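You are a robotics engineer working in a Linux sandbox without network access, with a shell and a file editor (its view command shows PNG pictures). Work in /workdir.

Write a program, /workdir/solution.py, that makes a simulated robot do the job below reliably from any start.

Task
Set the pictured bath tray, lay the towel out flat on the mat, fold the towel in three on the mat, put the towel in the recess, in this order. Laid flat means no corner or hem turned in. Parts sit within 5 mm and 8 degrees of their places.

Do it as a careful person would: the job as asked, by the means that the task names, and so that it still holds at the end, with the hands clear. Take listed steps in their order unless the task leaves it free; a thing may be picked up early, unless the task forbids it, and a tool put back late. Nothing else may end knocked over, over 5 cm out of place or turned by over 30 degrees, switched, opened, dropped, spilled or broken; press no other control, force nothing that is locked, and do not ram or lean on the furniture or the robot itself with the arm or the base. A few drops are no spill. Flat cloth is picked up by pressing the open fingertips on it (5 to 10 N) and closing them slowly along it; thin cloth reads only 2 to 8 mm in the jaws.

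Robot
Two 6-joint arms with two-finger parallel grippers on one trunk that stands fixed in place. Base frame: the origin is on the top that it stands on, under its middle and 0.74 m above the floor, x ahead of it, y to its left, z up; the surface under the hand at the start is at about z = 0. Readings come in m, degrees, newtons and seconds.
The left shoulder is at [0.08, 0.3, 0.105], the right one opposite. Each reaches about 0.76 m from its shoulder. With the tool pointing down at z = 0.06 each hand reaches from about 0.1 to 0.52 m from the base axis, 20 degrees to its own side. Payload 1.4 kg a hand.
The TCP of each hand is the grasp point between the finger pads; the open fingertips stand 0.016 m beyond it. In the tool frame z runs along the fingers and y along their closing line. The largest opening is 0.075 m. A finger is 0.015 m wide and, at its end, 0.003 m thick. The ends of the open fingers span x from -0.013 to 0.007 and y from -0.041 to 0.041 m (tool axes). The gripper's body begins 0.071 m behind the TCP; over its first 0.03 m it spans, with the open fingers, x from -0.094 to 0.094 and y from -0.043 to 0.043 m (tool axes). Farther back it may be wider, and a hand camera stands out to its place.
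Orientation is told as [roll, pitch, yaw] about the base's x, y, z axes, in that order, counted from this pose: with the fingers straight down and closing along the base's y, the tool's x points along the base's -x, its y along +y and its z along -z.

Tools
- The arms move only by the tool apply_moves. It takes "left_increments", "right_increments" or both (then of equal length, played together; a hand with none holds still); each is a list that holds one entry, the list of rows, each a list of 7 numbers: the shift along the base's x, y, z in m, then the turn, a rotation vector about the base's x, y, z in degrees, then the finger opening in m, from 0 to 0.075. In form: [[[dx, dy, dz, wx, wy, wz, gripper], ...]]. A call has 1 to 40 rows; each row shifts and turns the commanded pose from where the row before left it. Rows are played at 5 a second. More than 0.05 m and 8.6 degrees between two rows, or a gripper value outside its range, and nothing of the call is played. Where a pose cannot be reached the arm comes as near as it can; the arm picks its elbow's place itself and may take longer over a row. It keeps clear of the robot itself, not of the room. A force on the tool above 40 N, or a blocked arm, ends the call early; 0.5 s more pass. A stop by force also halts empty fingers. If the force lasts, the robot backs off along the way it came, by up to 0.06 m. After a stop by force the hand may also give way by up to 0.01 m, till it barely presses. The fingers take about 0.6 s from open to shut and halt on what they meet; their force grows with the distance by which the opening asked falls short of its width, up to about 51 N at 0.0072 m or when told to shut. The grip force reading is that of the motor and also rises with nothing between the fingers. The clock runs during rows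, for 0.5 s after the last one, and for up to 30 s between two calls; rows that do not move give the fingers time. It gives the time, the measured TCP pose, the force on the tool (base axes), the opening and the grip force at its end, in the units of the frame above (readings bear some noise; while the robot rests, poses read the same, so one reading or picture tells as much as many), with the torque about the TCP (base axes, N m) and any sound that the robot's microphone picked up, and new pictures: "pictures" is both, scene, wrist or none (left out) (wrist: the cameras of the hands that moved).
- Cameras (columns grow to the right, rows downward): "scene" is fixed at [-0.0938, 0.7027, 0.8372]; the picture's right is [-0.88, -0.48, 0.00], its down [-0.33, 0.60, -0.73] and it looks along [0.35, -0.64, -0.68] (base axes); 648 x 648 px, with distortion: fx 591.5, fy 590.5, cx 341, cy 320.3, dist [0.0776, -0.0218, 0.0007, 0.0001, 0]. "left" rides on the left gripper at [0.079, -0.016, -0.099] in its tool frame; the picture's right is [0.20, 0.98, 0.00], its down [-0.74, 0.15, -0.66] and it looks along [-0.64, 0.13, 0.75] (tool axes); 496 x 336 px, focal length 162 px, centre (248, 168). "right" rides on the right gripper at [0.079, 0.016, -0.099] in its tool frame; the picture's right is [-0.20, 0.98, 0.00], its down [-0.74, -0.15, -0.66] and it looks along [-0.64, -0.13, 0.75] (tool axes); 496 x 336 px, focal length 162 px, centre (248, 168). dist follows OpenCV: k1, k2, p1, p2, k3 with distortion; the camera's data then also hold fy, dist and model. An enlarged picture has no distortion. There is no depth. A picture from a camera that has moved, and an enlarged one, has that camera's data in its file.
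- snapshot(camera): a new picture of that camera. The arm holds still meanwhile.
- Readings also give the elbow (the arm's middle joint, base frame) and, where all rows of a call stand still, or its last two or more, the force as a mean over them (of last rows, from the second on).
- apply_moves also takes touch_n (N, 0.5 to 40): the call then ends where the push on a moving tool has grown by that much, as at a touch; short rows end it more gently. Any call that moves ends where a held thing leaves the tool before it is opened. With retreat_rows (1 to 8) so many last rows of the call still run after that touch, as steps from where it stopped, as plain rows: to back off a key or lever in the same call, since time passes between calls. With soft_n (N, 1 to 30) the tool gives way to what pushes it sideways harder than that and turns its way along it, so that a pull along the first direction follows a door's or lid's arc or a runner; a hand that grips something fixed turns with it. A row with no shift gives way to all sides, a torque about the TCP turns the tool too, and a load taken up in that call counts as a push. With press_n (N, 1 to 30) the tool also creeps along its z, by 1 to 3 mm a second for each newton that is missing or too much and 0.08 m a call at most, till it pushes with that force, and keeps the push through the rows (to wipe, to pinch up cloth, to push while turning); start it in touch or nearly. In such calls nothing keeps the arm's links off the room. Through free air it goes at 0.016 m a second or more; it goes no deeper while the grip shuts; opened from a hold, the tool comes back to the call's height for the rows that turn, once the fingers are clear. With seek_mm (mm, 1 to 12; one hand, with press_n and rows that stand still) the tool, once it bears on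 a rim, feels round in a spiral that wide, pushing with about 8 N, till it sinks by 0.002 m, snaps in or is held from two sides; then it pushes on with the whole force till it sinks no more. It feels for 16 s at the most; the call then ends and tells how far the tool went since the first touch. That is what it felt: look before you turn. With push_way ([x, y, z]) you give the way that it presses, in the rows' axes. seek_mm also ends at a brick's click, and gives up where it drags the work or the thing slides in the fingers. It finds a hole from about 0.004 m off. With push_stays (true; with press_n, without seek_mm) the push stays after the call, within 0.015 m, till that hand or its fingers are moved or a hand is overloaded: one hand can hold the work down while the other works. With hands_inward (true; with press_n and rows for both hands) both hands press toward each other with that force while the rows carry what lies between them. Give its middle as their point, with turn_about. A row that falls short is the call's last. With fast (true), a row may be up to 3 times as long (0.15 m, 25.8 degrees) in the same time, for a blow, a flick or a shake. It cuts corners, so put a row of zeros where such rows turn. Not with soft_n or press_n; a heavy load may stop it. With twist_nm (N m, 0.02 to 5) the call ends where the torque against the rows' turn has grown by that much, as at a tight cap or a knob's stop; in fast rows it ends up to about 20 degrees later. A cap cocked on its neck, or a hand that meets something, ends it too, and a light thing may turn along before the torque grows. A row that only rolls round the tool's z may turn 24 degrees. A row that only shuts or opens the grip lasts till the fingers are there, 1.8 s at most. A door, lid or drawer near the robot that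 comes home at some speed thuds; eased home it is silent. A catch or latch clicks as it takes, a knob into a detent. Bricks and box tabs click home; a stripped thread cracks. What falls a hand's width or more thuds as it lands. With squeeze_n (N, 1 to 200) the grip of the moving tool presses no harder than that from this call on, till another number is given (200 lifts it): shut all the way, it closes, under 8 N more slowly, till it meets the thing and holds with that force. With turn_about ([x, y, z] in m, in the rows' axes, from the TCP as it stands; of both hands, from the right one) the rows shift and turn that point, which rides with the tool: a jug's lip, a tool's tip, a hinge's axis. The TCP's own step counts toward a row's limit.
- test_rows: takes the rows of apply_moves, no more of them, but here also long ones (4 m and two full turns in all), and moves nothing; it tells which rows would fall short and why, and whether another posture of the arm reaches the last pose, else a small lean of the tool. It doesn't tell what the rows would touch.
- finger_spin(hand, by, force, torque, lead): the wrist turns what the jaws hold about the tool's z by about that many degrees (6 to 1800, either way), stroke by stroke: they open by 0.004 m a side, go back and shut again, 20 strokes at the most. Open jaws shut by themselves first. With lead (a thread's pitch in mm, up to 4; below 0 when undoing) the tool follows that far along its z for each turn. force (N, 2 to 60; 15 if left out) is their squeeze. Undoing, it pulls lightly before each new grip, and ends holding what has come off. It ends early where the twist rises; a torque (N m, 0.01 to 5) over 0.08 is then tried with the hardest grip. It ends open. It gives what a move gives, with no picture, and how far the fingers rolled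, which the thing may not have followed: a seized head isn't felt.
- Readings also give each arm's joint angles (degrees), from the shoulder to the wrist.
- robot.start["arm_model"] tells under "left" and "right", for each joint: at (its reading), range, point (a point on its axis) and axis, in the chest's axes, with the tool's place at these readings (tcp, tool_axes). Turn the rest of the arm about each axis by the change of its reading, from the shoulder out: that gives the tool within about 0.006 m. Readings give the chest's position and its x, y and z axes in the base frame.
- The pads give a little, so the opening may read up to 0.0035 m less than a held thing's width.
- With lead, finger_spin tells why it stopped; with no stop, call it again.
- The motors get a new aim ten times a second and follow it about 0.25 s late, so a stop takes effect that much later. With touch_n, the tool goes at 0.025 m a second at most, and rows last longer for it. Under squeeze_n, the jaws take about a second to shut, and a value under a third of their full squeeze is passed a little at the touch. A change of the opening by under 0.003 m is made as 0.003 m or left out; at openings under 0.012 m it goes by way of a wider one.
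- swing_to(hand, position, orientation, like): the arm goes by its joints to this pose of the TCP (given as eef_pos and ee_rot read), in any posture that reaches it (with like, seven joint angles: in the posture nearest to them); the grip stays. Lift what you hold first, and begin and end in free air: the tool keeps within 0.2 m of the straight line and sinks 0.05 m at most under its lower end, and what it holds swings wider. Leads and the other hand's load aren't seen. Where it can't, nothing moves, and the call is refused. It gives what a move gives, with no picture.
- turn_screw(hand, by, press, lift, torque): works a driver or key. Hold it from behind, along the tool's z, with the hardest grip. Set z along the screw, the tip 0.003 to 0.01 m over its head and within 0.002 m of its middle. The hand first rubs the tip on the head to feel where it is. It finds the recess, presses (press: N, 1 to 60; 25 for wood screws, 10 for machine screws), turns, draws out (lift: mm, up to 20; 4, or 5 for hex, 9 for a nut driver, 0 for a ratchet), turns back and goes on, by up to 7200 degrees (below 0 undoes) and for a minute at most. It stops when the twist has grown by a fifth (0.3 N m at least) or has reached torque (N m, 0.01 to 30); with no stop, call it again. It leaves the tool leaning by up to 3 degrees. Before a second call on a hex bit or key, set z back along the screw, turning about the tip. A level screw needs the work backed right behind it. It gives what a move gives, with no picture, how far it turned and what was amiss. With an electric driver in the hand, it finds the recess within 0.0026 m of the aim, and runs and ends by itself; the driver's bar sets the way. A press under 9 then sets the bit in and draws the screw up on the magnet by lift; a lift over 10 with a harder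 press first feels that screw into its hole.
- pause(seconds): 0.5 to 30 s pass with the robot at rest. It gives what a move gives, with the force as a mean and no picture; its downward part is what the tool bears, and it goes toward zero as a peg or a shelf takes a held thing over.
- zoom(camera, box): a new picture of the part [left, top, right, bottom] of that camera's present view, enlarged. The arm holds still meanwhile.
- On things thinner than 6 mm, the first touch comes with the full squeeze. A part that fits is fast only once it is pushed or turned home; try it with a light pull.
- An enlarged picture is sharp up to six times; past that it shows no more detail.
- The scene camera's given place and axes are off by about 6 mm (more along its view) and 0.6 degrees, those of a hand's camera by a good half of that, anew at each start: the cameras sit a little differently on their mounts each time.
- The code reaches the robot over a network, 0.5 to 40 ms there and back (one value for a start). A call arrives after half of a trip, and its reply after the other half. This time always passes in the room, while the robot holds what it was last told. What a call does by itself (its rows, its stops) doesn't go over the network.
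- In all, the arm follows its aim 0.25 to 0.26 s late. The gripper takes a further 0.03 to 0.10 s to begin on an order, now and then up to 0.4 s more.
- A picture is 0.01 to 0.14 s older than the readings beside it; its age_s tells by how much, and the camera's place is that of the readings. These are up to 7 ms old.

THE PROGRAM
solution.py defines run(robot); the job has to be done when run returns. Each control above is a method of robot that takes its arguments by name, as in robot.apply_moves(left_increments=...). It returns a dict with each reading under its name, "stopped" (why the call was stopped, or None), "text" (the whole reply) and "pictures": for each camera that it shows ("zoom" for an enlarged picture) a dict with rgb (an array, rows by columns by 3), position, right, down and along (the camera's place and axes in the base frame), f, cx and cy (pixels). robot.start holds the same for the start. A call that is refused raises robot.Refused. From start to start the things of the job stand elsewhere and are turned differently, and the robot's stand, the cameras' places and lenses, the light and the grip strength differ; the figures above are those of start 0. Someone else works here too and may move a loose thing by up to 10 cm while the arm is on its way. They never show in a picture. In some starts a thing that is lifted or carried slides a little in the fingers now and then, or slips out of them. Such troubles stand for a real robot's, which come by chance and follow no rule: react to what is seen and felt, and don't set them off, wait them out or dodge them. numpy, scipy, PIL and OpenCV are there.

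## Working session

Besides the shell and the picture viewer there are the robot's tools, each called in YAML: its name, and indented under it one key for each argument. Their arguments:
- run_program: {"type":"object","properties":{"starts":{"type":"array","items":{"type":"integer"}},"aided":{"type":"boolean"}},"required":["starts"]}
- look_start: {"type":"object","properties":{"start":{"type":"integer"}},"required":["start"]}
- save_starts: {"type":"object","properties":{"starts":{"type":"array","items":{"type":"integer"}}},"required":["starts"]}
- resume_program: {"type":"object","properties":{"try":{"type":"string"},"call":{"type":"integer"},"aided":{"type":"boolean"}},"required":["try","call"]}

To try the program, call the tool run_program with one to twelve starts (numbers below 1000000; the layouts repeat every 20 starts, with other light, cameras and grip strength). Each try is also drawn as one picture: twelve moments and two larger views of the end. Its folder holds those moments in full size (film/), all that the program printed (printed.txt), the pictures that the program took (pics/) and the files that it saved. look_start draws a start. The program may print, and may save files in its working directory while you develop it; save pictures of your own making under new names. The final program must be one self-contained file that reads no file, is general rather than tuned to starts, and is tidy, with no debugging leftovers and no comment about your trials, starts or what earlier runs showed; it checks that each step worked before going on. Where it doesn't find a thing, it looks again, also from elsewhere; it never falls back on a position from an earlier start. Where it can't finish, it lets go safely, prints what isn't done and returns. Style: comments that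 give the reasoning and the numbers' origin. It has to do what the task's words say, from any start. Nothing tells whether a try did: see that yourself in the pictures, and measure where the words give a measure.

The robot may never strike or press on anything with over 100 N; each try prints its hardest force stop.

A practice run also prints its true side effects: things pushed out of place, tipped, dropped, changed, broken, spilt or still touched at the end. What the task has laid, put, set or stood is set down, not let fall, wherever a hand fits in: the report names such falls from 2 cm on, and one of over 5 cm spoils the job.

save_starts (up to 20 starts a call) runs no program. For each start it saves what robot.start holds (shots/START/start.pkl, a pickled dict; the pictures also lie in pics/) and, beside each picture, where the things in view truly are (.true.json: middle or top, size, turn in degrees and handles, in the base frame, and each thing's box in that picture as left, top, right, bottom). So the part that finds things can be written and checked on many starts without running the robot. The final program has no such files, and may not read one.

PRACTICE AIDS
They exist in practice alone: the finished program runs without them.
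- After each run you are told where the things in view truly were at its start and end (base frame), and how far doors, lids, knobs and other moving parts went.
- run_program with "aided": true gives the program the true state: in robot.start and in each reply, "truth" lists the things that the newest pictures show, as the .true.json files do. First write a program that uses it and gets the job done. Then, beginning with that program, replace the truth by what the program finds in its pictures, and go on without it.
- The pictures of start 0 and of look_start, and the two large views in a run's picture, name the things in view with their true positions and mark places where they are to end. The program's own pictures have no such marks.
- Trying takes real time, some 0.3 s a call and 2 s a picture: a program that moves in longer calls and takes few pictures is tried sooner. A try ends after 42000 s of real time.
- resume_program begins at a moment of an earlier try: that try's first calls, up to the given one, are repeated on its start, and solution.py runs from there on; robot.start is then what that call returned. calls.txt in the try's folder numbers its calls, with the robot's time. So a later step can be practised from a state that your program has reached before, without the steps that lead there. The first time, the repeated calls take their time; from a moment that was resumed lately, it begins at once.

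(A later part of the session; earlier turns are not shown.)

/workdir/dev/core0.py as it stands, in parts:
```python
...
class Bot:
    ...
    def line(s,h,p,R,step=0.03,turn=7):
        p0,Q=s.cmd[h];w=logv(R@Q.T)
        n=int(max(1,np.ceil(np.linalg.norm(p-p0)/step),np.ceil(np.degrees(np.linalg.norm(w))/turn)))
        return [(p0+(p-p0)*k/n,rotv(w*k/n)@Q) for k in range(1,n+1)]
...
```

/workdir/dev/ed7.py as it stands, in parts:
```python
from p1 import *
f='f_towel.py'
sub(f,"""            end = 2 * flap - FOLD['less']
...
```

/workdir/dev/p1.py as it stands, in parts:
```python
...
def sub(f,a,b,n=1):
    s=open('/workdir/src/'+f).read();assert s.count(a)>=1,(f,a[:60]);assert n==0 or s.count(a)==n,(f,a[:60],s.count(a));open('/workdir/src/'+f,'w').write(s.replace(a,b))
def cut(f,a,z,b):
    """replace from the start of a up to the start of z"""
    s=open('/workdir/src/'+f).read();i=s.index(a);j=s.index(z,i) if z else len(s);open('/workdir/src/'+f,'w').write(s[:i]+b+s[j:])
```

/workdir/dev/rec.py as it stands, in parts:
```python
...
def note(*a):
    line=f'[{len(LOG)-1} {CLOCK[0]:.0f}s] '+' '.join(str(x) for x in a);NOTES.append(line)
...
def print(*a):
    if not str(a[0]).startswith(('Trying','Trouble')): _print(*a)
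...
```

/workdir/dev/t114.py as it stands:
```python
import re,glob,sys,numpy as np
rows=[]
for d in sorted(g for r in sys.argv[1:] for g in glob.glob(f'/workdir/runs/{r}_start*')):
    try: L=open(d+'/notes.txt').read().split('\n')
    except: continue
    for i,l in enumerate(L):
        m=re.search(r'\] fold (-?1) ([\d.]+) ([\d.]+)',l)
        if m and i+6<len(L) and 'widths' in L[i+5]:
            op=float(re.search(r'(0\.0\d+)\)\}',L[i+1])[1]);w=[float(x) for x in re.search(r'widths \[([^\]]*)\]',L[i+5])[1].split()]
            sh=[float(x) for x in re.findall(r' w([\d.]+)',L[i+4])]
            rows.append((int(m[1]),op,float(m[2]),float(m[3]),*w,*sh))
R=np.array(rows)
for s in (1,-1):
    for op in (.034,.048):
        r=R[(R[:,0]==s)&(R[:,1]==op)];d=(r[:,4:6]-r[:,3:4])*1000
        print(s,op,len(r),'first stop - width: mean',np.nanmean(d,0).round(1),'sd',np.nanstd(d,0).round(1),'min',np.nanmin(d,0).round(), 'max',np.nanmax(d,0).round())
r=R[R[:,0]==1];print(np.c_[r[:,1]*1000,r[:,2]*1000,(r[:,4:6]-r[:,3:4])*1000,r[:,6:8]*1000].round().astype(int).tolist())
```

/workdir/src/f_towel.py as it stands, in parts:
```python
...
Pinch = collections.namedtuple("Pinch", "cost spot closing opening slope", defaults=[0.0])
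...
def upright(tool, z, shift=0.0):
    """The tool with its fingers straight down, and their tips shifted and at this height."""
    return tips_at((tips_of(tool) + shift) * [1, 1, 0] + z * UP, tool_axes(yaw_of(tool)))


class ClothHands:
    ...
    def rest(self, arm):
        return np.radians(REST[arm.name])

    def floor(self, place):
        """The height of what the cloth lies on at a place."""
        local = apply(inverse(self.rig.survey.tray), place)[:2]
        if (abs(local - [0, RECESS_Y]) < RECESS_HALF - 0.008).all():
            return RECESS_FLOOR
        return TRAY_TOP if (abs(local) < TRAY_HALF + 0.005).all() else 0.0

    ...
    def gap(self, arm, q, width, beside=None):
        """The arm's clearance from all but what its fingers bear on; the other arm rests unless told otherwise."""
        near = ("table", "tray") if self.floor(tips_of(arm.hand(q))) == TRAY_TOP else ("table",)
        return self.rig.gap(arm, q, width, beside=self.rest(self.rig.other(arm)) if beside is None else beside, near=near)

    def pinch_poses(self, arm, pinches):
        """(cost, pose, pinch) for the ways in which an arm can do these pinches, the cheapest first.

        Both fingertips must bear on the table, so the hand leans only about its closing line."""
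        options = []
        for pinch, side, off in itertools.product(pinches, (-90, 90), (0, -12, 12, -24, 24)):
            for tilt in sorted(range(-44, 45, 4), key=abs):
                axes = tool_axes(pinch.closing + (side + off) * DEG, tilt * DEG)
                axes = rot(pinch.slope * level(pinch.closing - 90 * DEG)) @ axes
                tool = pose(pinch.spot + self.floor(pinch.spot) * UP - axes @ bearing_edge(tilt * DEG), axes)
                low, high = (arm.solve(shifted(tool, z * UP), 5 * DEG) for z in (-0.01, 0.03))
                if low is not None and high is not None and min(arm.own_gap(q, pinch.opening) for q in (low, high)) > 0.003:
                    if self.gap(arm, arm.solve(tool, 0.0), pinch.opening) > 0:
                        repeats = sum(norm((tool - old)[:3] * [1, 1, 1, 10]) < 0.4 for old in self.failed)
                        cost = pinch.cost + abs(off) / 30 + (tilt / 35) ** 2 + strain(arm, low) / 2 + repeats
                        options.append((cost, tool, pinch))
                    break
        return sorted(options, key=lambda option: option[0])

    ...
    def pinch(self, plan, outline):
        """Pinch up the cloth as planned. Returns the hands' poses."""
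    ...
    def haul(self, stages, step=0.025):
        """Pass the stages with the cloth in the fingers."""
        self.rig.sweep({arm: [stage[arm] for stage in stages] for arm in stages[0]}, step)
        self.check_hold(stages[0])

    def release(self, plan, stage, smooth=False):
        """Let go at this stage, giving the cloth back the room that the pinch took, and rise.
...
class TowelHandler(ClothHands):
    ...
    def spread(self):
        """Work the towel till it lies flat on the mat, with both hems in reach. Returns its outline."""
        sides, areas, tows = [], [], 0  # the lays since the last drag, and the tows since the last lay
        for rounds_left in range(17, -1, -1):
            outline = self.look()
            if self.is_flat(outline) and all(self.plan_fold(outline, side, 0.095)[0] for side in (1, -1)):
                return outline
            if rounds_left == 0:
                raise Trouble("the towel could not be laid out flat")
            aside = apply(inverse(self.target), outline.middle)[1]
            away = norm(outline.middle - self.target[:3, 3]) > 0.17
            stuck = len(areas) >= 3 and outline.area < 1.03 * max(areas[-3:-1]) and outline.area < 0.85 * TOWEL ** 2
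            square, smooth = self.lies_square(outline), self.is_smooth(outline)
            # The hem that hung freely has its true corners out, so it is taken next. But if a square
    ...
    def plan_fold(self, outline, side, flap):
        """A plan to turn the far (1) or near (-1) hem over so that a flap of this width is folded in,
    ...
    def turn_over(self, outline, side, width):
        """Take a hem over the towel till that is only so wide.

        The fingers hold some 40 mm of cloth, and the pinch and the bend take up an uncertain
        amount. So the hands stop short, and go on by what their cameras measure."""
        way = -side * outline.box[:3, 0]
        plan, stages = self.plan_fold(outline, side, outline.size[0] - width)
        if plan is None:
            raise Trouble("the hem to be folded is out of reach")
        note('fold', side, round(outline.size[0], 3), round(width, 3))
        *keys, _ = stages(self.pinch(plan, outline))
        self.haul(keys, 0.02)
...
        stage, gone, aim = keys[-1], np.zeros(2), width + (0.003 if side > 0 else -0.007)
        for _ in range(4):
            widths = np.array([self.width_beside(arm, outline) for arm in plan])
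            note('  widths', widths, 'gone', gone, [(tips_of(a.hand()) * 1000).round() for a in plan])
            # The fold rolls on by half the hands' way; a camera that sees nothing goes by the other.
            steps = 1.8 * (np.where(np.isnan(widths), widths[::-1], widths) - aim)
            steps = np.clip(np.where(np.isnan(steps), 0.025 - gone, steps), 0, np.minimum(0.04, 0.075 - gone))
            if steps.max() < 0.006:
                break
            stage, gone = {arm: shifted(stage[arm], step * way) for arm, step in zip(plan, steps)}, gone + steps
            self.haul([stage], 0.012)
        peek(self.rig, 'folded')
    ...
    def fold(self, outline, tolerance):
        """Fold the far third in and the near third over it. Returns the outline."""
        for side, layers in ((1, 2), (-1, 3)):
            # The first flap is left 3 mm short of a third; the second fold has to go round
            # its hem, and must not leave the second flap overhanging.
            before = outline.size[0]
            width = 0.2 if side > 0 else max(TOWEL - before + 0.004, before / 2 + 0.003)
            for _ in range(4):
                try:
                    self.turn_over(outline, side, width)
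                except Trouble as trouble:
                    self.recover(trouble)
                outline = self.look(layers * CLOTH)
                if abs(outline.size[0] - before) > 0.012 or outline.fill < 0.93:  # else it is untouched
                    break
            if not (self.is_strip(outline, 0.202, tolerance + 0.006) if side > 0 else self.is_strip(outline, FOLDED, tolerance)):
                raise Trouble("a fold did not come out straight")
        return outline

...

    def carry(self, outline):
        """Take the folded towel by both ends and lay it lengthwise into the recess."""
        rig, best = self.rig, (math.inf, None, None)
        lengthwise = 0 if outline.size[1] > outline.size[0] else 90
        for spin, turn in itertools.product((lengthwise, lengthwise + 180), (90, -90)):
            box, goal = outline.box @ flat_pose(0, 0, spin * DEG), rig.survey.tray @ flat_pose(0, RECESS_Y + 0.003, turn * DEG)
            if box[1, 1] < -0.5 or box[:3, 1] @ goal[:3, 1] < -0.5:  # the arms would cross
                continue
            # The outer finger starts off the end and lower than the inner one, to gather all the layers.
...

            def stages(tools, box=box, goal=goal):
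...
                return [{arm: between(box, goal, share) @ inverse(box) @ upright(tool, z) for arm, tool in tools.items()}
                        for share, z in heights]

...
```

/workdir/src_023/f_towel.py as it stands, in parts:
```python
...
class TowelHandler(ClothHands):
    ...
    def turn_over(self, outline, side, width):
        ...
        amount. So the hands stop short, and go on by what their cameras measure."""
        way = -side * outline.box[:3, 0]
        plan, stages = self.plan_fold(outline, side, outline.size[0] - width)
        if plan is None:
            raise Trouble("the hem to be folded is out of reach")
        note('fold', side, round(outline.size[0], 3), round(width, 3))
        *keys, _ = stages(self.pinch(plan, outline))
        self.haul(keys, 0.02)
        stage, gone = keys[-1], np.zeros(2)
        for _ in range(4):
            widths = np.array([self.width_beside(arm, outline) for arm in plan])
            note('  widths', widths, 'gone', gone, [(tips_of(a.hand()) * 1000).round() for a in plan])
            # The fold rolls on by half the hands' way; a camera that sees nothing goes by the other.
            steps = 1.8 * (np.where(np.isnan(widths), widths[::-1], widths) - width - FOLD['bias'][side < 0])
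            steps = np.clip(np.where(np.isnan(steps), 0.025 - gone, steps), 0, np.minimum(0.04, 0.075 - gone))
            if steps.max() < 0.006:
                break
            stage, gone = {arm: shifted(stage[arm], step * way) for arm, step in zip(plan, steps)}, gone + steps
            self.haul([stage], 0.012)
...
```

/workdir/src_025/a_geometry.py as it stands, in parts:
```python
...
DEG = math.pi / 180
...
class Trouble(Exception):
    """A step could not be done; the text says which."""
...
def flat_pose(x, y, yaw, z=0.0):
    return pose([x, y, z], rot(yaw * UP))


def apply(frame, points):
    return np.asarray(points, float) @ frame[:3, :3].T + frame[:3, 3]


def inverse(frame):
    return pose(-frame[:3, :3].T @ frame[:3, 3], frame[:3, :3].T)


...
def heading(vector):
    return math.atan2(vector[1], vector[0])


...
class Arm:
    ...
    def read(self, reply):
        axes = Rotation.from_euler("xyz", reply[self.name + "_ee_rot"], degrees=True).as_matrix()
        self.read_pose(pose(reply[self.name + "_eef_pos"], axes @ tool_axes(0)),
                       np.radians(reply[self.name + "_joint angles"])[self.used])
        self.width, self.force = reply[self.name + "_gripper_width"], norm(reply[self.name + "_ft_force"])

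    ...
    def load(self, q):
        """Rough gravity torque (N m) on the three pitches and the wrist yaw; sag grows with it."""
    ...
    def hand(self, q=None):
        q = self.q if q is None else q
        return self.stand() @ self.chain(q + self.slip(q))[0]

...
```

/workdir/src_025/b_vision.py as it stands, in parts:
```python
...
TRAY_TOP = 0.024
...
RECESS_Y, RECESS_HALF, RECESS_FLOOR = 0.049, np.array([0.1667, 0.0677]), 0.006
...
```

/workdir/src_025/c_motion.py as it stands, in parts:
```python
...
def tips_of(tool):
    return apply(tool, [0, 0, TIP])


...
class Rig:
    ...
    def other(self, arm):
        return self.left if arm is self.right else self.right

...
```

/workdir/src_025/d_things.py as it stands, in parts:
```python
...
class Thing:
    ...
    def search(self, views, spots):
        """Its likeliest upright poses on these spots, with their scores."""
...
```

View /workdir/runs/026_start89/film.png

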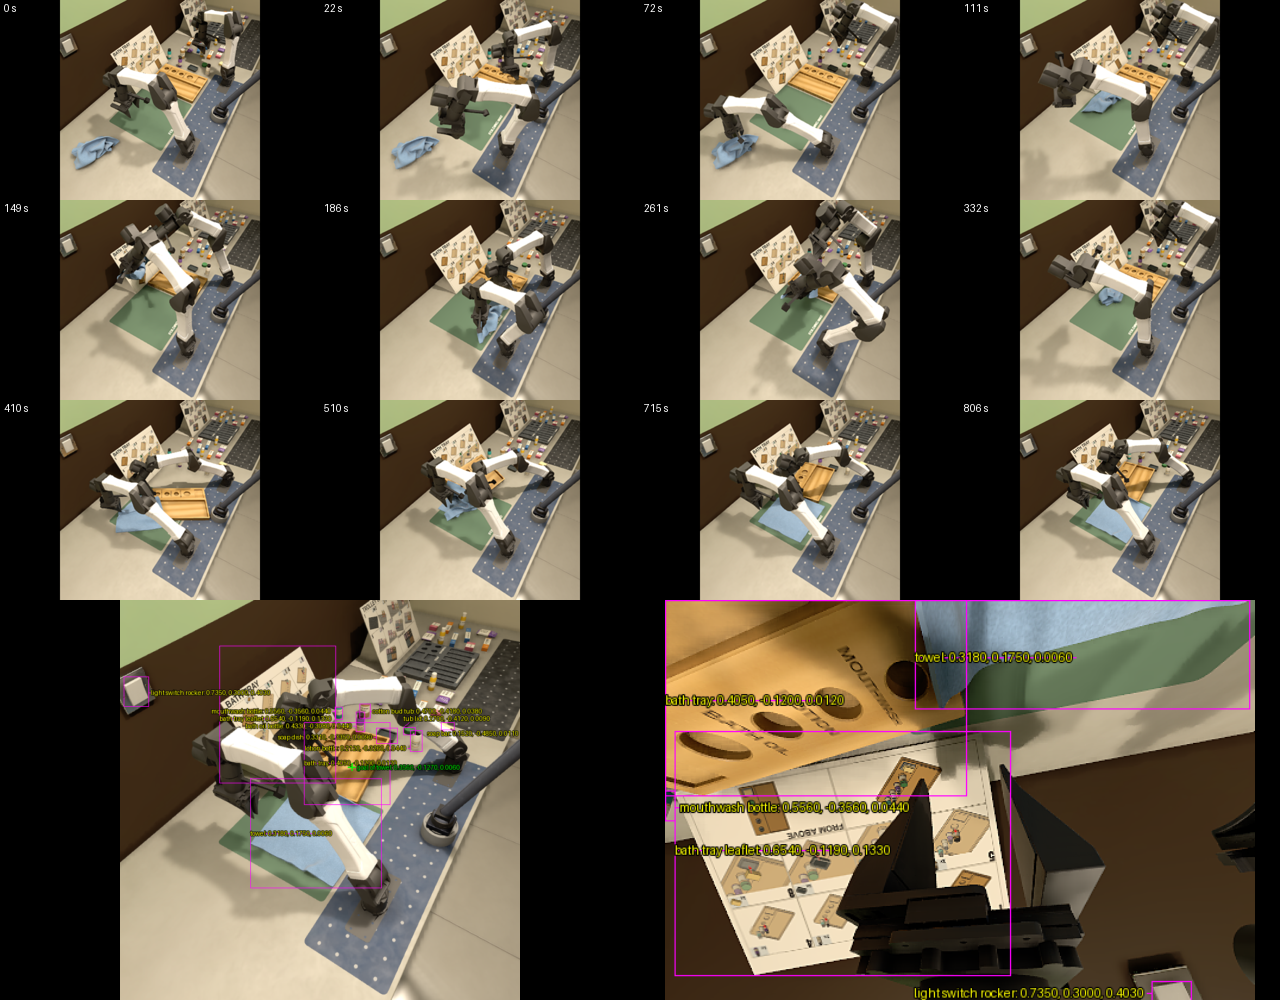

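```bash
cd /workdir; awk -F'[][ ]' '$2>=142 && $2<=222' runs/026_start89/notes.txt | grep -v "  pair" | cut -c1-230; for s in 82 83; do grep -m1 -A14 "FOLDED" runs/026_start$s/notes.txt | cut -c1-260; done
```

```text
[142 289s] TOWEL True 1 True 0.445 size [0.182 0.343] fill 0.622 blunt 0.0137 short 0.067 at [0.427 0.139] -2 | open 0.46 top 0.041 (514,308,7) (505,14,4) (439,-19,32) (334,125,3)
[142 289s] pinch {'left': (array([0.5  , 0.287]), -27, 0, 0.9, 0.034), 'right': (array([0.362, 0.125]), 56, 20, 0.5, 0.034)}
[152 306s] pressed l: tip[492. 287.   3.] F[5.6, -0.4, 7.7] w0.034 r: tip[364. 131.   6.] F[2.2, 3.9, 6.7] w0.0343
[153 308s] shut l: tip[488. 280.   3.] F[2.5, 1.0, 6.6] w0.0017 r: tip[370. 133.   3.] F[3.1, 4.9, 7.1] w0.0031
[154 309s] unloaded l: tip[489. 273.  26.] F[-5.5, 0.3, -1.1] w0.0017 r: tip[370. 133.  27.] F[-3.9, -5.0, -0.3] w0.0031
[156 314s] TROUBLE a move was stopped in row 12 (left hand): the held thing left the tool; the commanded pose is now the measured one
[165 332s] TOWEL True 1 True 0.229 size [0.152 0.185] fill 0.71 blunt 0.0563 short 0.125 at [0.433 0.055] -40 | open 0.23 top 0.061 (414,153,4) (512,70,3) (492,8,3) (399,98,41)
[165 332s] pinch {'left': (array([0.42 , 0.132]), -22, 0, 0.0, 0.034)}
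[174 347s] pressed l: tip[421. 131.   9.] F[-2.3, 1.3, 7.3] w0.034 r: tip[ 285. -310.  221.] F[1.2, 1.2, 1.4] w0.0337
[175 350s] shut l: tip[421. 129.   4.] F[-1.3, 0.8, 8.1] w0.0 r: tip[ 285. -310.  220.] F[0.7, 0.9, 0.2] w0.0337
[175 350s] TROUBLE the fingers have no hold on the towel
[181 361s] TOWEL True 1 True 0.218 size [0.169 0.15 ] fill 0.749 blunt 0.0315 short 0.112 at [0.436 0.049] 44 | open 0.22 top 0.062 (420,139,5) (510,48,3) (488,1,3) (401,97,32)
[181 361s] pinch {'left': (array([0.463, 0.118]), 27, 0, 0.0, 0.048), 'right': (array([ 0.449, -0.015]), -9, 12, 0.0, 0.048)}
[192 385s] pressed l: tip[463. 117.  15.] F[-5.4, 2.6, 7.9] w0.0479 r: tip[455. -15.  10.] F[6.0, 3.9, 2.7] w0.0476
[193 386s] shut l: tip[469. 109.  12.] F[-6.9, 4.1, 5.0] w0.0044 r: tip[455. -14.  15.] F[-6.6, -8.1, -0.2] w0.0112
[194 388s] unloaded l: tip[470. 107.  17.] F[0.1, 1.2, 0.4] w0.0044 r: tip[455. -11.  19.] F[0.4, -2.1, -3.8] w0.0112
[196 393s] up l: tip[270. 280. 351.] F[1.0, -0.8, -0.9] w0.0044 r: tip[274. 172. 345.] F[1.5, 1.6, 1.5] w0.0031
[197 398s] taut l: tip[273. 328. 354.] F[0.6, -3.2, -2.7] w0.0044 r: tip[274. 173. 348.] F[0.9, 2.1, 1.3] w0.0031
[197 398s] span 0.15 False 1 0.172 hang 0.13
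[200 402s] PEEK hang
[206 414s] down l: tip[520. 273.   8.] F[1.5, 0.4, 4.9] w0.0048 r: tip[515. 124.   4.] F[3.0, 1.8, -0.6] w0.0031
[207 415s] released l: tip[504. 286.   4.] F[6.2, -1.2, 6.5] w0.0534 r: tip[514. 120.  12.] F[4.3, 7.1, 2.4] w0.0524
[212 426s] tray loose 618 False [ 0.346 -0.143 -0.019]
[219 433s] TOWEL True 3 False 0.711 size [0.28  0.287] fill 0.77 blunt 0.0154 short 0.158 at [0.419 0.221] -44 | open 0.74 top 0.051 (697,90,3) (417,19,3) (526,-198,24) (581,-89,11)
[219 433s] pinch {'left': (array([0.257, 0.204]), 50, 0, 0.0, 0.048), 'right': (array([0.485, 0.125]), 79, 40, 0.0, 0.048)}
[299 493s] FOLDED
[299 493s]   carry -90 5.1
[299 493s] pinch {'left': (array([0.34 , 0.195]), -4, 12, 0.0, 0.045), 'right': (array([ 0.323, -0.065]), -4, 12, 3.0, 0.045)}
[306 506s] pressed l: tip[342. 194.   2.] F[0.2, 0.3, 8.0] w0.0448 r: tip[324. -63.  12.] F[0.4, -1.3, 8.8] w0.045
[307 508s] shut l: tip[341. 176.   5.] F[-1.7, 3.0, 5.8] w0.0067 r: tip[327. -46.  11.] F[-3.1, -4.0, 4.8] w0.004
[308 510s] unloaded l: tip[338. 175.  20.] F[1.2, -0.2, -1.7] w0.0065 r: tip[321. -48.  24.] F[-0.7, -0.5, -2.9] w0.004
[310 511s] PEEK lifted
[318 522s] down l: tip[ 477. -181.   21.] F[1.2, 1.4, 3.9] w0.0063 r: tip[ 251. -183.   19.] F[0.9, -1.5, 1.5] w0.0038
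[319 523s] released l: tip[ 483. -182.   24.] F[1.1, -1.9, 5.9] w0.0452 r: tip[ 230. -182.   19.] F[1.8, 0.7, 0.2] w0.0448
[327 541s] TOWEL True 2 True 0.256 size [0.299 0.1  ] fill 0.745 blunt 0.0322 short 0.037 at [ 0.375 -0.173] -4 | open 0.29 top 0.055 (495,-135,18) (275,-155,10) (220,-210,9) (502,-198,36)
[327 541s] TROUBLE the folds have come apart
[333 549s] TOWEL True 2 True 0.274 size [0.308 0.103] fill 0.749 blunt 0.0254 short 0.036 at [ 0.373 -0.179] -4 | open 0.29 top 0.055 (495,-135,18) (275,-155,10) (220,-210,9) (502,-198,36)
[333 549s] pinch {'right': (array([ 0.39 , -0.149]), 46, 0, 0.0, 0.034)}
[342 564s] pressed r: tip[ 388. -150.   19.] F[-1.3, 0.6, 9.6] w0.0338
[343 566s] shut r: tip[ 392. -153.   19.] F[-0.5, 0.0, 6.8] w0.0068
[209 351s] FOLDED
[209 351s]   carry -90 5.1
[209 351s] pinch {'left': (array([0.363, 0.188]), 0, 12, 0.0, 0.045), 'right': (array([ 0.363, -0.072]), 0, 12, 3.0, 0.045)}
[219 367s] pressed l: tip[369. 187.   5.] F[-0.4, -1.0, 3.9] w0.0453 r: tip[366. -69.  10.] F[2.6, 1.3, 7.0] w0.0453
[220 368s] shut l: tip[369. 170.   6.] F[-3.6, 3.5, 5.9] w0.0097 r: tip[368. -50.   9.] F[-3.2, -4.2, 3.7] w0.0044
[221 370s] unloaded l: tip[366. 169.  21.] F[0.0, 1.8, -2.2] w0.009 r: tip[366. -51.  26.] F[-0.1, -0.6, -2.6] w0.0044
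[223 371s] PEEK lifted
[231 382s] down l: tip[ 464. -201.   23.] F[3.2, -4.4, 5.5] w0.008 r: tip[ 245. -192.   18.] F[-0.2, -0.4, 1.8] w0.0041
[232 383s] released l: tip[ 477. -198.   28.] F[-5.8, 6.1, 0.9] w0.0446 r: tip[ 227. -191.   19.] F[2.7, 0.5, 0.6] w0.0449
[237 396s] TOWEL True 1 True 0.262 size [0.296 0.108] fill 0.715 blunt 0.0288 short 0.043 at [ 0.364 -0.185] -9 | open 0.3 top 0.059 (496,-161,17) (286,-181,9) (207,-219,9) (492,-238,40)
[237 396s] TROUBLE the folds have come apart
[243 401s] TOWEL True 2 True 0.272 size [0.302 0.11 ] fill 0.712 blunt 0.0252 short 0.043 at [ 0.364 -0.191] -9 | open 0.3 top 0.059 (496,-162,17) (286,-181,9) (207,-219,9) (492,-238,40)
[243 401s] pinch {'right': (array([ 0.476, -0.177]), -257, 0, 0.0, 0.034)}
[249 414s] pressed r: tip[ 478. -176.   11.] F[1.6, 1.5, 8.1] w0.0338
[250 421s] shut r: tip[ 474. -180.   12.] F[1.0, 0.5, 8.1] w0.0062
```

```bash
cd /workdir; sed -i 's/for op in (.034,.048):/for op in sorted(set(R[:,1])):/' dev/t114.py; python3 dev/t114.py 026; cat > dev/t116.py <<'EOF'
import re,glob,sys,numpy as np
C=[];P=[]
for d in sorted(g for r in sys.argv[1:] for g in glob.glob(f'/workdir/runs/{r}_start*')):
    try: L=[l.split('] ',1)[1] for l in open(d+'/notes.txt').read().split('\n') if '] ' in l]
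    except: continue
    for i,l in enumerate(L):
        if l.startswith('pinch'):
            sh=next((x for x in L[i+1:i+4] if x.startswith('shut')),None)
            if not sh: continue
            w=[float(x)*1000 for x in re.findall(r' w([\d.]+)',sh) if float(x)<.02]
            if '0.045)' in l:
                T=next((x for x in L[i+1:] if x.startswith('TOWEL ') and 'size' in x),None);B=next(x for x in L[i::-1] if x.startswith('TOWEL ') and 'size' in x)
                if T: C.append(f"{d[-11:]} y{float(re.search(r'at \[([^\]]*)',B)[1].split()[1])*1000:.0f} cost{re.findall(r', ([\d.]+), 0.045',l)} w{np.round(w,1)} area {T.split()[4]} b{float(re.search(r'blunt ([\d.]+)',T)[1])*1000:.0f}".replace("'",''))
            else: P+=w
print('\n'.join(C));print(np.histogram(P,[0,1.5,2,3,4,5,6,7,8,9,10,12,20]))
EOF
python3 dev/t116.py 020 021 025 026
```

```text
1 0.048 13 first stop - width: mean [-2.5 -3.1] sd [8.1 8.1] min [-16. -20.] max [10.  8.]
-1 0.048 12 first stop - width: mean [ 0.8 -3.1] sd [4.7 6.8] min [ -6. -15.] max [10.  8.]
[[48, 296, 4, 7, 4, 4], [48, 296, -7, -20, 4, 5], [48, 301, -7, -1, 4, 4], [48, 303, -15, 1, 5, 4], [48, 301, 1, 8, 4, 4], [48, 302, -5, -14, 4, 4], [48, 300, -16, -6, 6, 4], [48, 294, 7, -10, 4, 4], [48, 301, -7, -8, 4, 4], [48, 300, -7, 5, 4, 4], [48, 295, 10, -6, 3, 4], [48, 297, 8, 3, 4, 4], [48, 303, 1, 1, 4, 4]]
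/020_start0 y74 cost[0.0, 0.0] w[7.4 9.2] area 0.318 b3
/020_start1 y126 cost[0.0, 0.0] w[12.8  7.4] area 0.335 b6
020_start10 y73 cost[0.0, 0.0] w[6.2 8.6] area 0.342 b4
020_start13 y86 cost[0.0, 0.0] w[7.4 8.6] area 0.324 b7
/020_start2 y59 cost[0.0, 1.5] w[5.6 7.9] area 0.317 b5
/020_start3 y55 cost[0.0, 0.5] w[7.5 6.9] area 0.325 b4
/020_start4 y76 cost[0.0, 0.0] w[8.8 5.9] area 0.333 b5
/020_start5 y72 cost[0.0, 0.0] w[9. 8.] area 0.324 b5
/020_start6 y76 cost[0.0, 0.0] w[9.2 6.2] area 0.334 b4
/020_start7 y81 cost[0.0, 0.0] w[6.8 8.8] area 0.329 b7
/020_start8 y71 cost[0.0, 0.0] w[8.7 8.4] area 0.341 b2
021_start21 y118 cost[0.0, 0.5] w[6.5 6.1] area 0.307 b8
021_start29 y164 cost[0.0, 0.0] w[8.6 8.6] area 0.348 b6
021_start30 y82 cost[0.0, 0.0] w[6.7 5. ] area 0.353 b5
021_start31 y103 cost[0.0, 0.0] w[11.2  6.3] area 0.336 b4
021_start32 y80 cost[0.0, 0.0] w[11.   6.5] area 0.333 b4
021_start33 y70 cost[0.0, 0.5] w[6.4 8.3] area 0.33 b6
021_start34 y66 cost[0.0, 0.0] w[6.6 8.8] area 0.333 b6
021_start35 y183 cost[0.0, 0.0] w[6.6 8.8] area 0.325 b8
021_start37 y99 cost[0.0, 0.0] w[8.7 6.7] area 0.331 b7
021_start38 y70 cost[0.0, 0.5] w[10.   7.8] area 0.321 b5
021_start39 y141 cost[0.0, 0.0] w[8.7 7.8] area 0.316 b10
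025_start65 y86 cost[0.0, 0.0] w[7.  5.9] area 0.348 b10
025_start66 y72 cost[0.0, 0.0] w[8.7 8.8] area 0.325 b10
025_start67 y53 cost[0.0, 3.0] w[8.1 0. ] area 0.327 b4
025_start67 y65 cost[0.0, 0.0] w[4.1 6.7] area 0.348 b4
025_start68 y89 cost[0.0, 0.0] w[8.2 5.9] area 0.33 b5
025_start69 y151 cost[0.0, 1.5] w[6.8 4.9] area 0.327 b7
025_start70 y71 cost[0.0, 0.5] w[7.  5.8] area 0.356 b3
025_start71 y87 cost[0.0, 0.0] w[8.6 6.4] area 0.331 b2
025_start72 y68 cost[0.0, 0.5] w[4.  8.8] area 0.341 b8
025_start73 y79 cost[0.0, 0.0] w[6.3 6.7] area 0.318 b5
025_start74 y69 cost[0.0, 0.0] w[6.3 8.1] area 0.323 b4
025_start75 y185 cost[0.0, 0.0] w[8.6 8.6] area 0.333 b10
025_start81 y120 cost[0.0, 0.5] w[8.7 8.7] area 0.322 b5
026_start76 y77 cost[0.0, 0.0] w[10.9  6.2] area 0.336 b13
026_start77 y66 cost[0.0, 0.0] w[6.2 7. ] area 0.326 b9
026_start79 y128 cost[0.0, 0.0] w[8.6 6.7] area 0.332 b7
026_start80 y76 cost[0.0, 0.0] w[7. 9.] area 0.32 b4
026_start82 y55 cost[0.0, 3.0] w[6.7 4. ] area 0.256 b32
026_start83 y48 cost[0.0, 3.0] w[9.7 4.4] area 0.262 b29
026_start83 y90 cost[0.0, 0.0] w[12.4  6.7] area 0.321 b6
026_start84 y85 cost[0.0, 0.0] w[ 6.2 11.6] area 0.338 b12
026_start86 y79 cost[0.0, 0.0] w[8.6 6.5] area 0.329 b5
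026_start93 y69 cost[0.0, 0.5] w[6.5 9.2] area 0.325 b9
026_start95 y167 cost[0.0, 0.0] w[6.3 4.6] area 0.355 b6
(array([ 29,   2,  34, 186, 185,  65,  76,  29,  27,   3,   1,   0]), array([ 0. ,  1.5,  2. ,  3. ,  4. ,  5. ,  6. ,  7. ,  8. ,  9. , 10. ,
       12. , 20. ]))
```

```bash
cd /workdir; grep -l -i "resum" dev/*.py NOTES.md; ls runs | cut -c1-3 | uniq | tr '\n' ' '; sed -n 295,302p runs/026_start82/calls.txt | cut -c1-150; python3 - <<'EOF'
import pickle
L=pickle.load(open('/workdir/runs/026_start82/log.pkl','rb'))['log']
print([ (k,L[k][0]) for k in range(296,303)]);print(L[0][2].keys());print(L[297][2].keys())
EOF
```

```text
002 003 004 005 006 007 008 009 010 011 012 013 016 017 018 019 020 021 022 023 024 025 026 295 486.2 s apply_moves
296 490.4 s apply_moves
297 493.4 s apply_moves
298 493.4 s snapshot
299 493.5 s zoom
300 500.4 s apply_moves
301 501.3 s apply_moves
302 501.4 s snapshot
[(296, 'apply_moves'), (297, 'apply_moves'), (298, 'snapshot'), (299, 'zoom'), (300, 'apply_moves'), (301, 'apply_moves'), (302, 'snapshot')]
dict_keys(['stopped', 'text', 'time_s', 'left_eef_pos', 'left_ee_rot', 'left_ft_force', 'left_ft_torque', 'left_gripper_width', 'left_grasp_force', 'left_joint angles', 'left_elbow', 'right_eef_pos', 'right_ee_rot', 'right_ft_force', 'right_ft_torque', 'right_gripper_width', 'right_grasp_force', 'right_joint angles', 'right_elbow', 'chest position', 'chest axes', 'truth', 'arm_model', 'pictures'])
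dict_keys(['stopped', 'text', 'time_s', 'left_eef_pos', 'left_ee_rot', 'left_ft_force', 'left_ft_torque', 'left_gripper_width', 'left_grasp_force', 'left_joint angles', 'left_elbow', 'right_eef_pos', 'right_ee_rot', 'right_ft_force', 'right_ft_torque', 'right_gripper_width', 'right_grasp_force', 'right_joint angles', 'right_elbow', "left joints allow a turn about the tool's z of", 'chest position', 'chest axes', 'truth', 'pictures'])
```

```bash
cd /workdir/dev; python3 - <<'EOF'
from p1 import *
f='f_towel.py'
# no pinches on the tray's rim
sub(f,'''        """The arm's clearance from all but what its fingers bear on; the other arm rests unless told otherwise."""
        near = ("table", "tray") if self.floor(tips_of(arm.hand(q))) == TRAY_TOP else ("table",)
        return self.rig.gap(arm, q, width, beside=self.rest(self.rig.other(arm)) if beside is None else beside, near=near)
''','''        """The arm's clearance from all but the table; the other arm rests unless told otherwise."""
        beside = self.rest(self.rig.other(arm)) if beside is None else beside
        return self.rig.gap(arm, q, width, beside=beside, near=("table",))
''')
sub(f,'''        Both fingertips must bear on the table, so the hand leans only about its closing line."""
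        options = []
''','''        Both fingertips must bear on the table, so the hand leans only about its closing line.
        On the tray's rim they could grip the tray through the cloth."""
        options, pinches = [], [pinch for pinch in pinches if self.floor(pinch.spot) < TRAY_TOP]
''')
# first fold
sub(f,'''        # Let go, the first fold reads about 3 mm narrower than when held; the second, round two layers, 7 mm wider.
        stage, gone, aim = keys[-1], np.zeros(2), width + (0.003 if side > 0 else -0.007)
''','''        stage, gone = keys[-1], np.zeros(2)
        aim = width - (0.003 if side > 0 else 0.007)  # a fold round two layers widens more as it is let go
''')
sub(f,'''            # The first flap is left 3 mm short of a third; the second fold has to go round
            # its hem, and must not leave the second flap overhanging.
            before = outline.size[0]
            width = 0.2 if side > 0 else''','''            # Folds vary by 8 mm. The first flap is aimed that much short of a third, as the second fold
            # has to go round its hem, and a long one would leave too little for the second flap.
            before = outline.size[0]
            width = 0.207 if side > 0 else''')
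sub(f,"self.plan_fold(outline, side, 0.095)","self.plan_fold(outline, side, 0.092)")
cut(f,'''    def carry(self, outline):''','''            def stages(tools, box=box, goal=goal):''','''    def end_pinches(self, arm, box, outline):
        """Ways for a hand to pinch its end of the folded towel, whose length lies along the box's y axis.

        The outer finger starts off the end and lower than the inner one, to gather all the layers."""
        return [Pinch(cost, apply(box, [0, self.sides[arm] * (outline.size.max() / 2 - inset), 0]),
                      heading(-self.sides[arm] * box[:3, 1]), 0.045, 12 * DEG) for cost, inset in ((0, 0.012), (0.5, 0.018))]

    def make_room(self, outline):
        """Draw the folded towel lengthwise toward the mat's middle, so that a finger fits behind its other end."""
        arm = self.left if apply(inverse(self.mat), outline.middle)[1] < 0 else self.right
        way = self.sides[arm] * outline.box[:3, 1]

        def stages(tools):
            return [{arm: upright(tools[arm], z, gone * way)} for gone, z in ((0, 0.02), (0.025, 0.02), (0.025, 0.012))]

        _, plan = self.plan({arm: self.end_pinches(arm, outline.box, outline)}, lambda tools: (0, stages(tools)))
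        if plan is None or outline.size[0] > outline.size[1]:
            raise Trouble("the folded towel is out of reach")
        note('make room', arm.name)
        keys = stages(self.pinch(plan, outline))
        self.haul(keys, 0.012)
        self.release(plan, keys[-1])

    def carry(self, outline):
        """Take the folded towel by both ends and lay it lengthwise into the recess, or first make room for that."""
        rig, best = self.rig, (math.inf, None, None)
        lengthwise = 0 if outline.size[1] > outline.size[0] else 90
        for spin, turn in itertools.product((lengthwise, lengthwise + 180), (90, -90)):
            box, goal = outline.box @ flat_pose(0, 0, spin * DEG), rig.survey.tray @ flat_pose(0, RECESS_Y + 0.003, turn * DEG)
            if box[1, 1] < -0.5 or box[:3, 1] @ goal[:3, 1] < -0.5:  # the arms would cross
                continue
            pinches = {arm: self.end_pinches(arm, box, outline) for arm in self.arms}

''')
sub(f,'''        if plan is None:
            raise Trouble("the folded towel is out of reach")
        keys = stages(self.pinch(plan, outline))
        self.haul(keys[:1], 0.015)''','''        if plan is None:
            return self.make_room(outline)
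        keys = stages(self.pinch(plan, outline))
        self.haul(keys[:1], 0.015)''')
sub(f,'''        for _ in range(4):
            try:
                self.carry(outline)''','''        for _ in range(5):
            try:
                self.carry(outline)''')
sub(f,"for rounds_left in range(17, -1, -1):","for rounds_left in range(24, -1, -1):")
EOF
sed -n '/def end_pinches/,/def in_recess/p' ../src/f_towel.py | sed -n 24,48p; cat fakecloth.py | head -40 | cut -c1-200
```

```text
    def carry(self, outline):
        """Take the folded towel by both ends and lay it lengthwise into the recess, or first make room for that."""
        rig, best = self.rig, (math.inf, None, None)
        lengthwise = 0 if outline.size[1] > outline.size[0] else 90
        for spin, turn in itertools.product((lengthwise, lengthwise + 180), (90, -90)):
            box, goal = outline.box @ flat_pose(0, 0, spin * DEG), rig.survey.tray @ flat_pose(0, RECESS_Y + 0.003, turn * DEG)
            if box[1, 1] < -0.5 or box[:3, 1] @ goal[:3, 1] < -0.5:  # the arms would cross
                continue
            pinches = {arm: self.end_pinches(arm, box, outline) for arm in self.arms}

            def stages(tools, box=box, goal=goal):
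                heights = [(0, 0.05), *((share, 0.085) for share in np.linspace(0.1, 1, 6)), (1, 0.05), (1, RECESS_FLOOR + 0.012)]
                return [{arm: between(box, goal, share) @ inverse(box) @ upright(tool, z) for arm, tool in tools.items()}
                        for share, z in heights]

            cost, plan = self.plan(pinches, lambda tools: (0, stages(tools)))
            if plan:  # hands that need not lean at the end lay it down the best
                ends = stages({arm: tool for arm, (tool, _) in plan.items()})[-1]
                cost += sum((1 + arm.hand(leaning(arm, end))[2, 2]) * 8 for arm, end in ends.items())
                note('  carry', turn, round(cost, 1))
                best = min(best, (cost, plan, stages), key=lambda entry: entry[0])
        _, plan, stages = best
        if plan is None:
            return self.make_room(outline)
        keys = stages(self.pinch(plan, outline))
_O=Outline
class Outline(_O):
    n=0
    def __init__(s,looks,mat,z):
        Outline.n+=1;k=min(Outline.n,7)-1;s.z=z
        P=[[[.1,.55],[-.05,.5],[-.08,.33],[.07,.3]],[[.14,.17],[-.1,.19],[-.12,-.06],[.12,-.12]],[[.17,.14],[-.10,.14],[-.10,-.155],[.17,-.155]],
           [[.14,.14],[-.155,.14],[-.155,-.155],[.14,-.155]],[[.045,.14],[-.155,.14],[-.155,-.155],[.045,-.155]],[[.045,.14],[-.059,.14],[-.059,-.155],[.045,-.155]],
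           [[.145,-.22],[-.152,-.22],[-.152,-.325],[.145,-.325]]][k]
        P=apply(mat,np.c_[P,np.zeros(4)]);s.points=along_outline(P,s.STEP)[0];s.area=cv2.contourArea((P[:,:2]).astype(np.float32));s.found=s.whole=True;s.cut=np.zeros((0,3));s.middle=P.mean(0);s.fit_b
    def agrees(s,v): return True
```

```bash
cd /workdir; ls; ls dev | head -150 | tr '\n' ' '; wc -l src/*.py; cat dev/build.py
```

```text
dev
pics
runs
shots
solution.py
src
src_021
src_022
src_023
src_025
start0
v
a1.py a2.py a3.py build.py c0.txt cache.py cache2.py cache3.py cache4.py core0.py core1.py drops022_0.pkl drops022_1.pkl dry.py e1.py e10.py e11.py e2.py e3.py e4.py e5.py e6.py e7.py e8.py e9.py e_tray_old.py ed1.py ed2.py ed3.py ed4.py ed5.py ed6.py ed7.py f_towel_011.txt fake.py fakecloth.py fakeitems.py grip.pkl guard.pkl guards.pkl kin0.py lag.pkl last022_0.pkl last022_1.pkl lib.py lids0.pkl lids1.pkl model.py mont.py o0 o1 oracle022.pkl outl011.pkl p1.py postures.pkl reach.py rec.py sc.py sc2.py sc3.py src_012 src_013 stock.pkl t1.py t10.py t100.py t101.py t102.py t103.py t104.py t105.py t106.py t107.py t108.py t109.py t11.py t110.py t111.py t112.py t113.py t114.py t115.py t116.py t12.py t13.py t14.py t15.py t16.py t17.py t18.py t19.py t2.py t20.py t21.py t22.py t23.py t24.py t25.py t26.py t27.py t28.py t29.py t3.py t30.py t31.py t32.py t33.py t34.py t35.py t36.py t37.py t38.py t39.py t4.py t40.py t41.py t42.py t43.py t44.py t45.py t46.py t47.py t48.py t49.py t5.py t50.py t51.py t52.py t53.py t54.py t55.py t56.py t57.py t58.py t59.py t6.py t60.py t61.py t62.py t63.py t64.py t65.py t66.py t67.py t68.py t69.py t7.py t70.py t71.py t72.py    354 src/a_geometry.py
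   525 src/b_vision.py
   500 src/c_motion.py
   358 src/d_things.py
   510 src/e_tray.py
   778 src/f_towel.py
    54 src/g_main.py
  3079 total
import sys,glob,pickle,numpy as np
src=''.join(open(f).read() for f in sorted(glob.glob('/workdir/src/*.py'))).rstrip()+'\n'
if len(sys.argv)>1:
    K=[]
    for i in range(20):
        s=pickle.load(open(f'/workdir/shots/{i}/start.pkl','rb'));K.append(np.r_[s['left_eef_pos'],s['right_eef_pos'],s['pictures']['scene']['position']].round(3).tolist())
    src+=f'KEYS={K}\n'+open('/workdir/dev/rec.py').read()+''.join(open(f).read() for f in sys.argv[1:])
open('/workdir/solution.py','w').write(src);compile(src,'s','exec');print(len(src.split('\n')),'lines')
```

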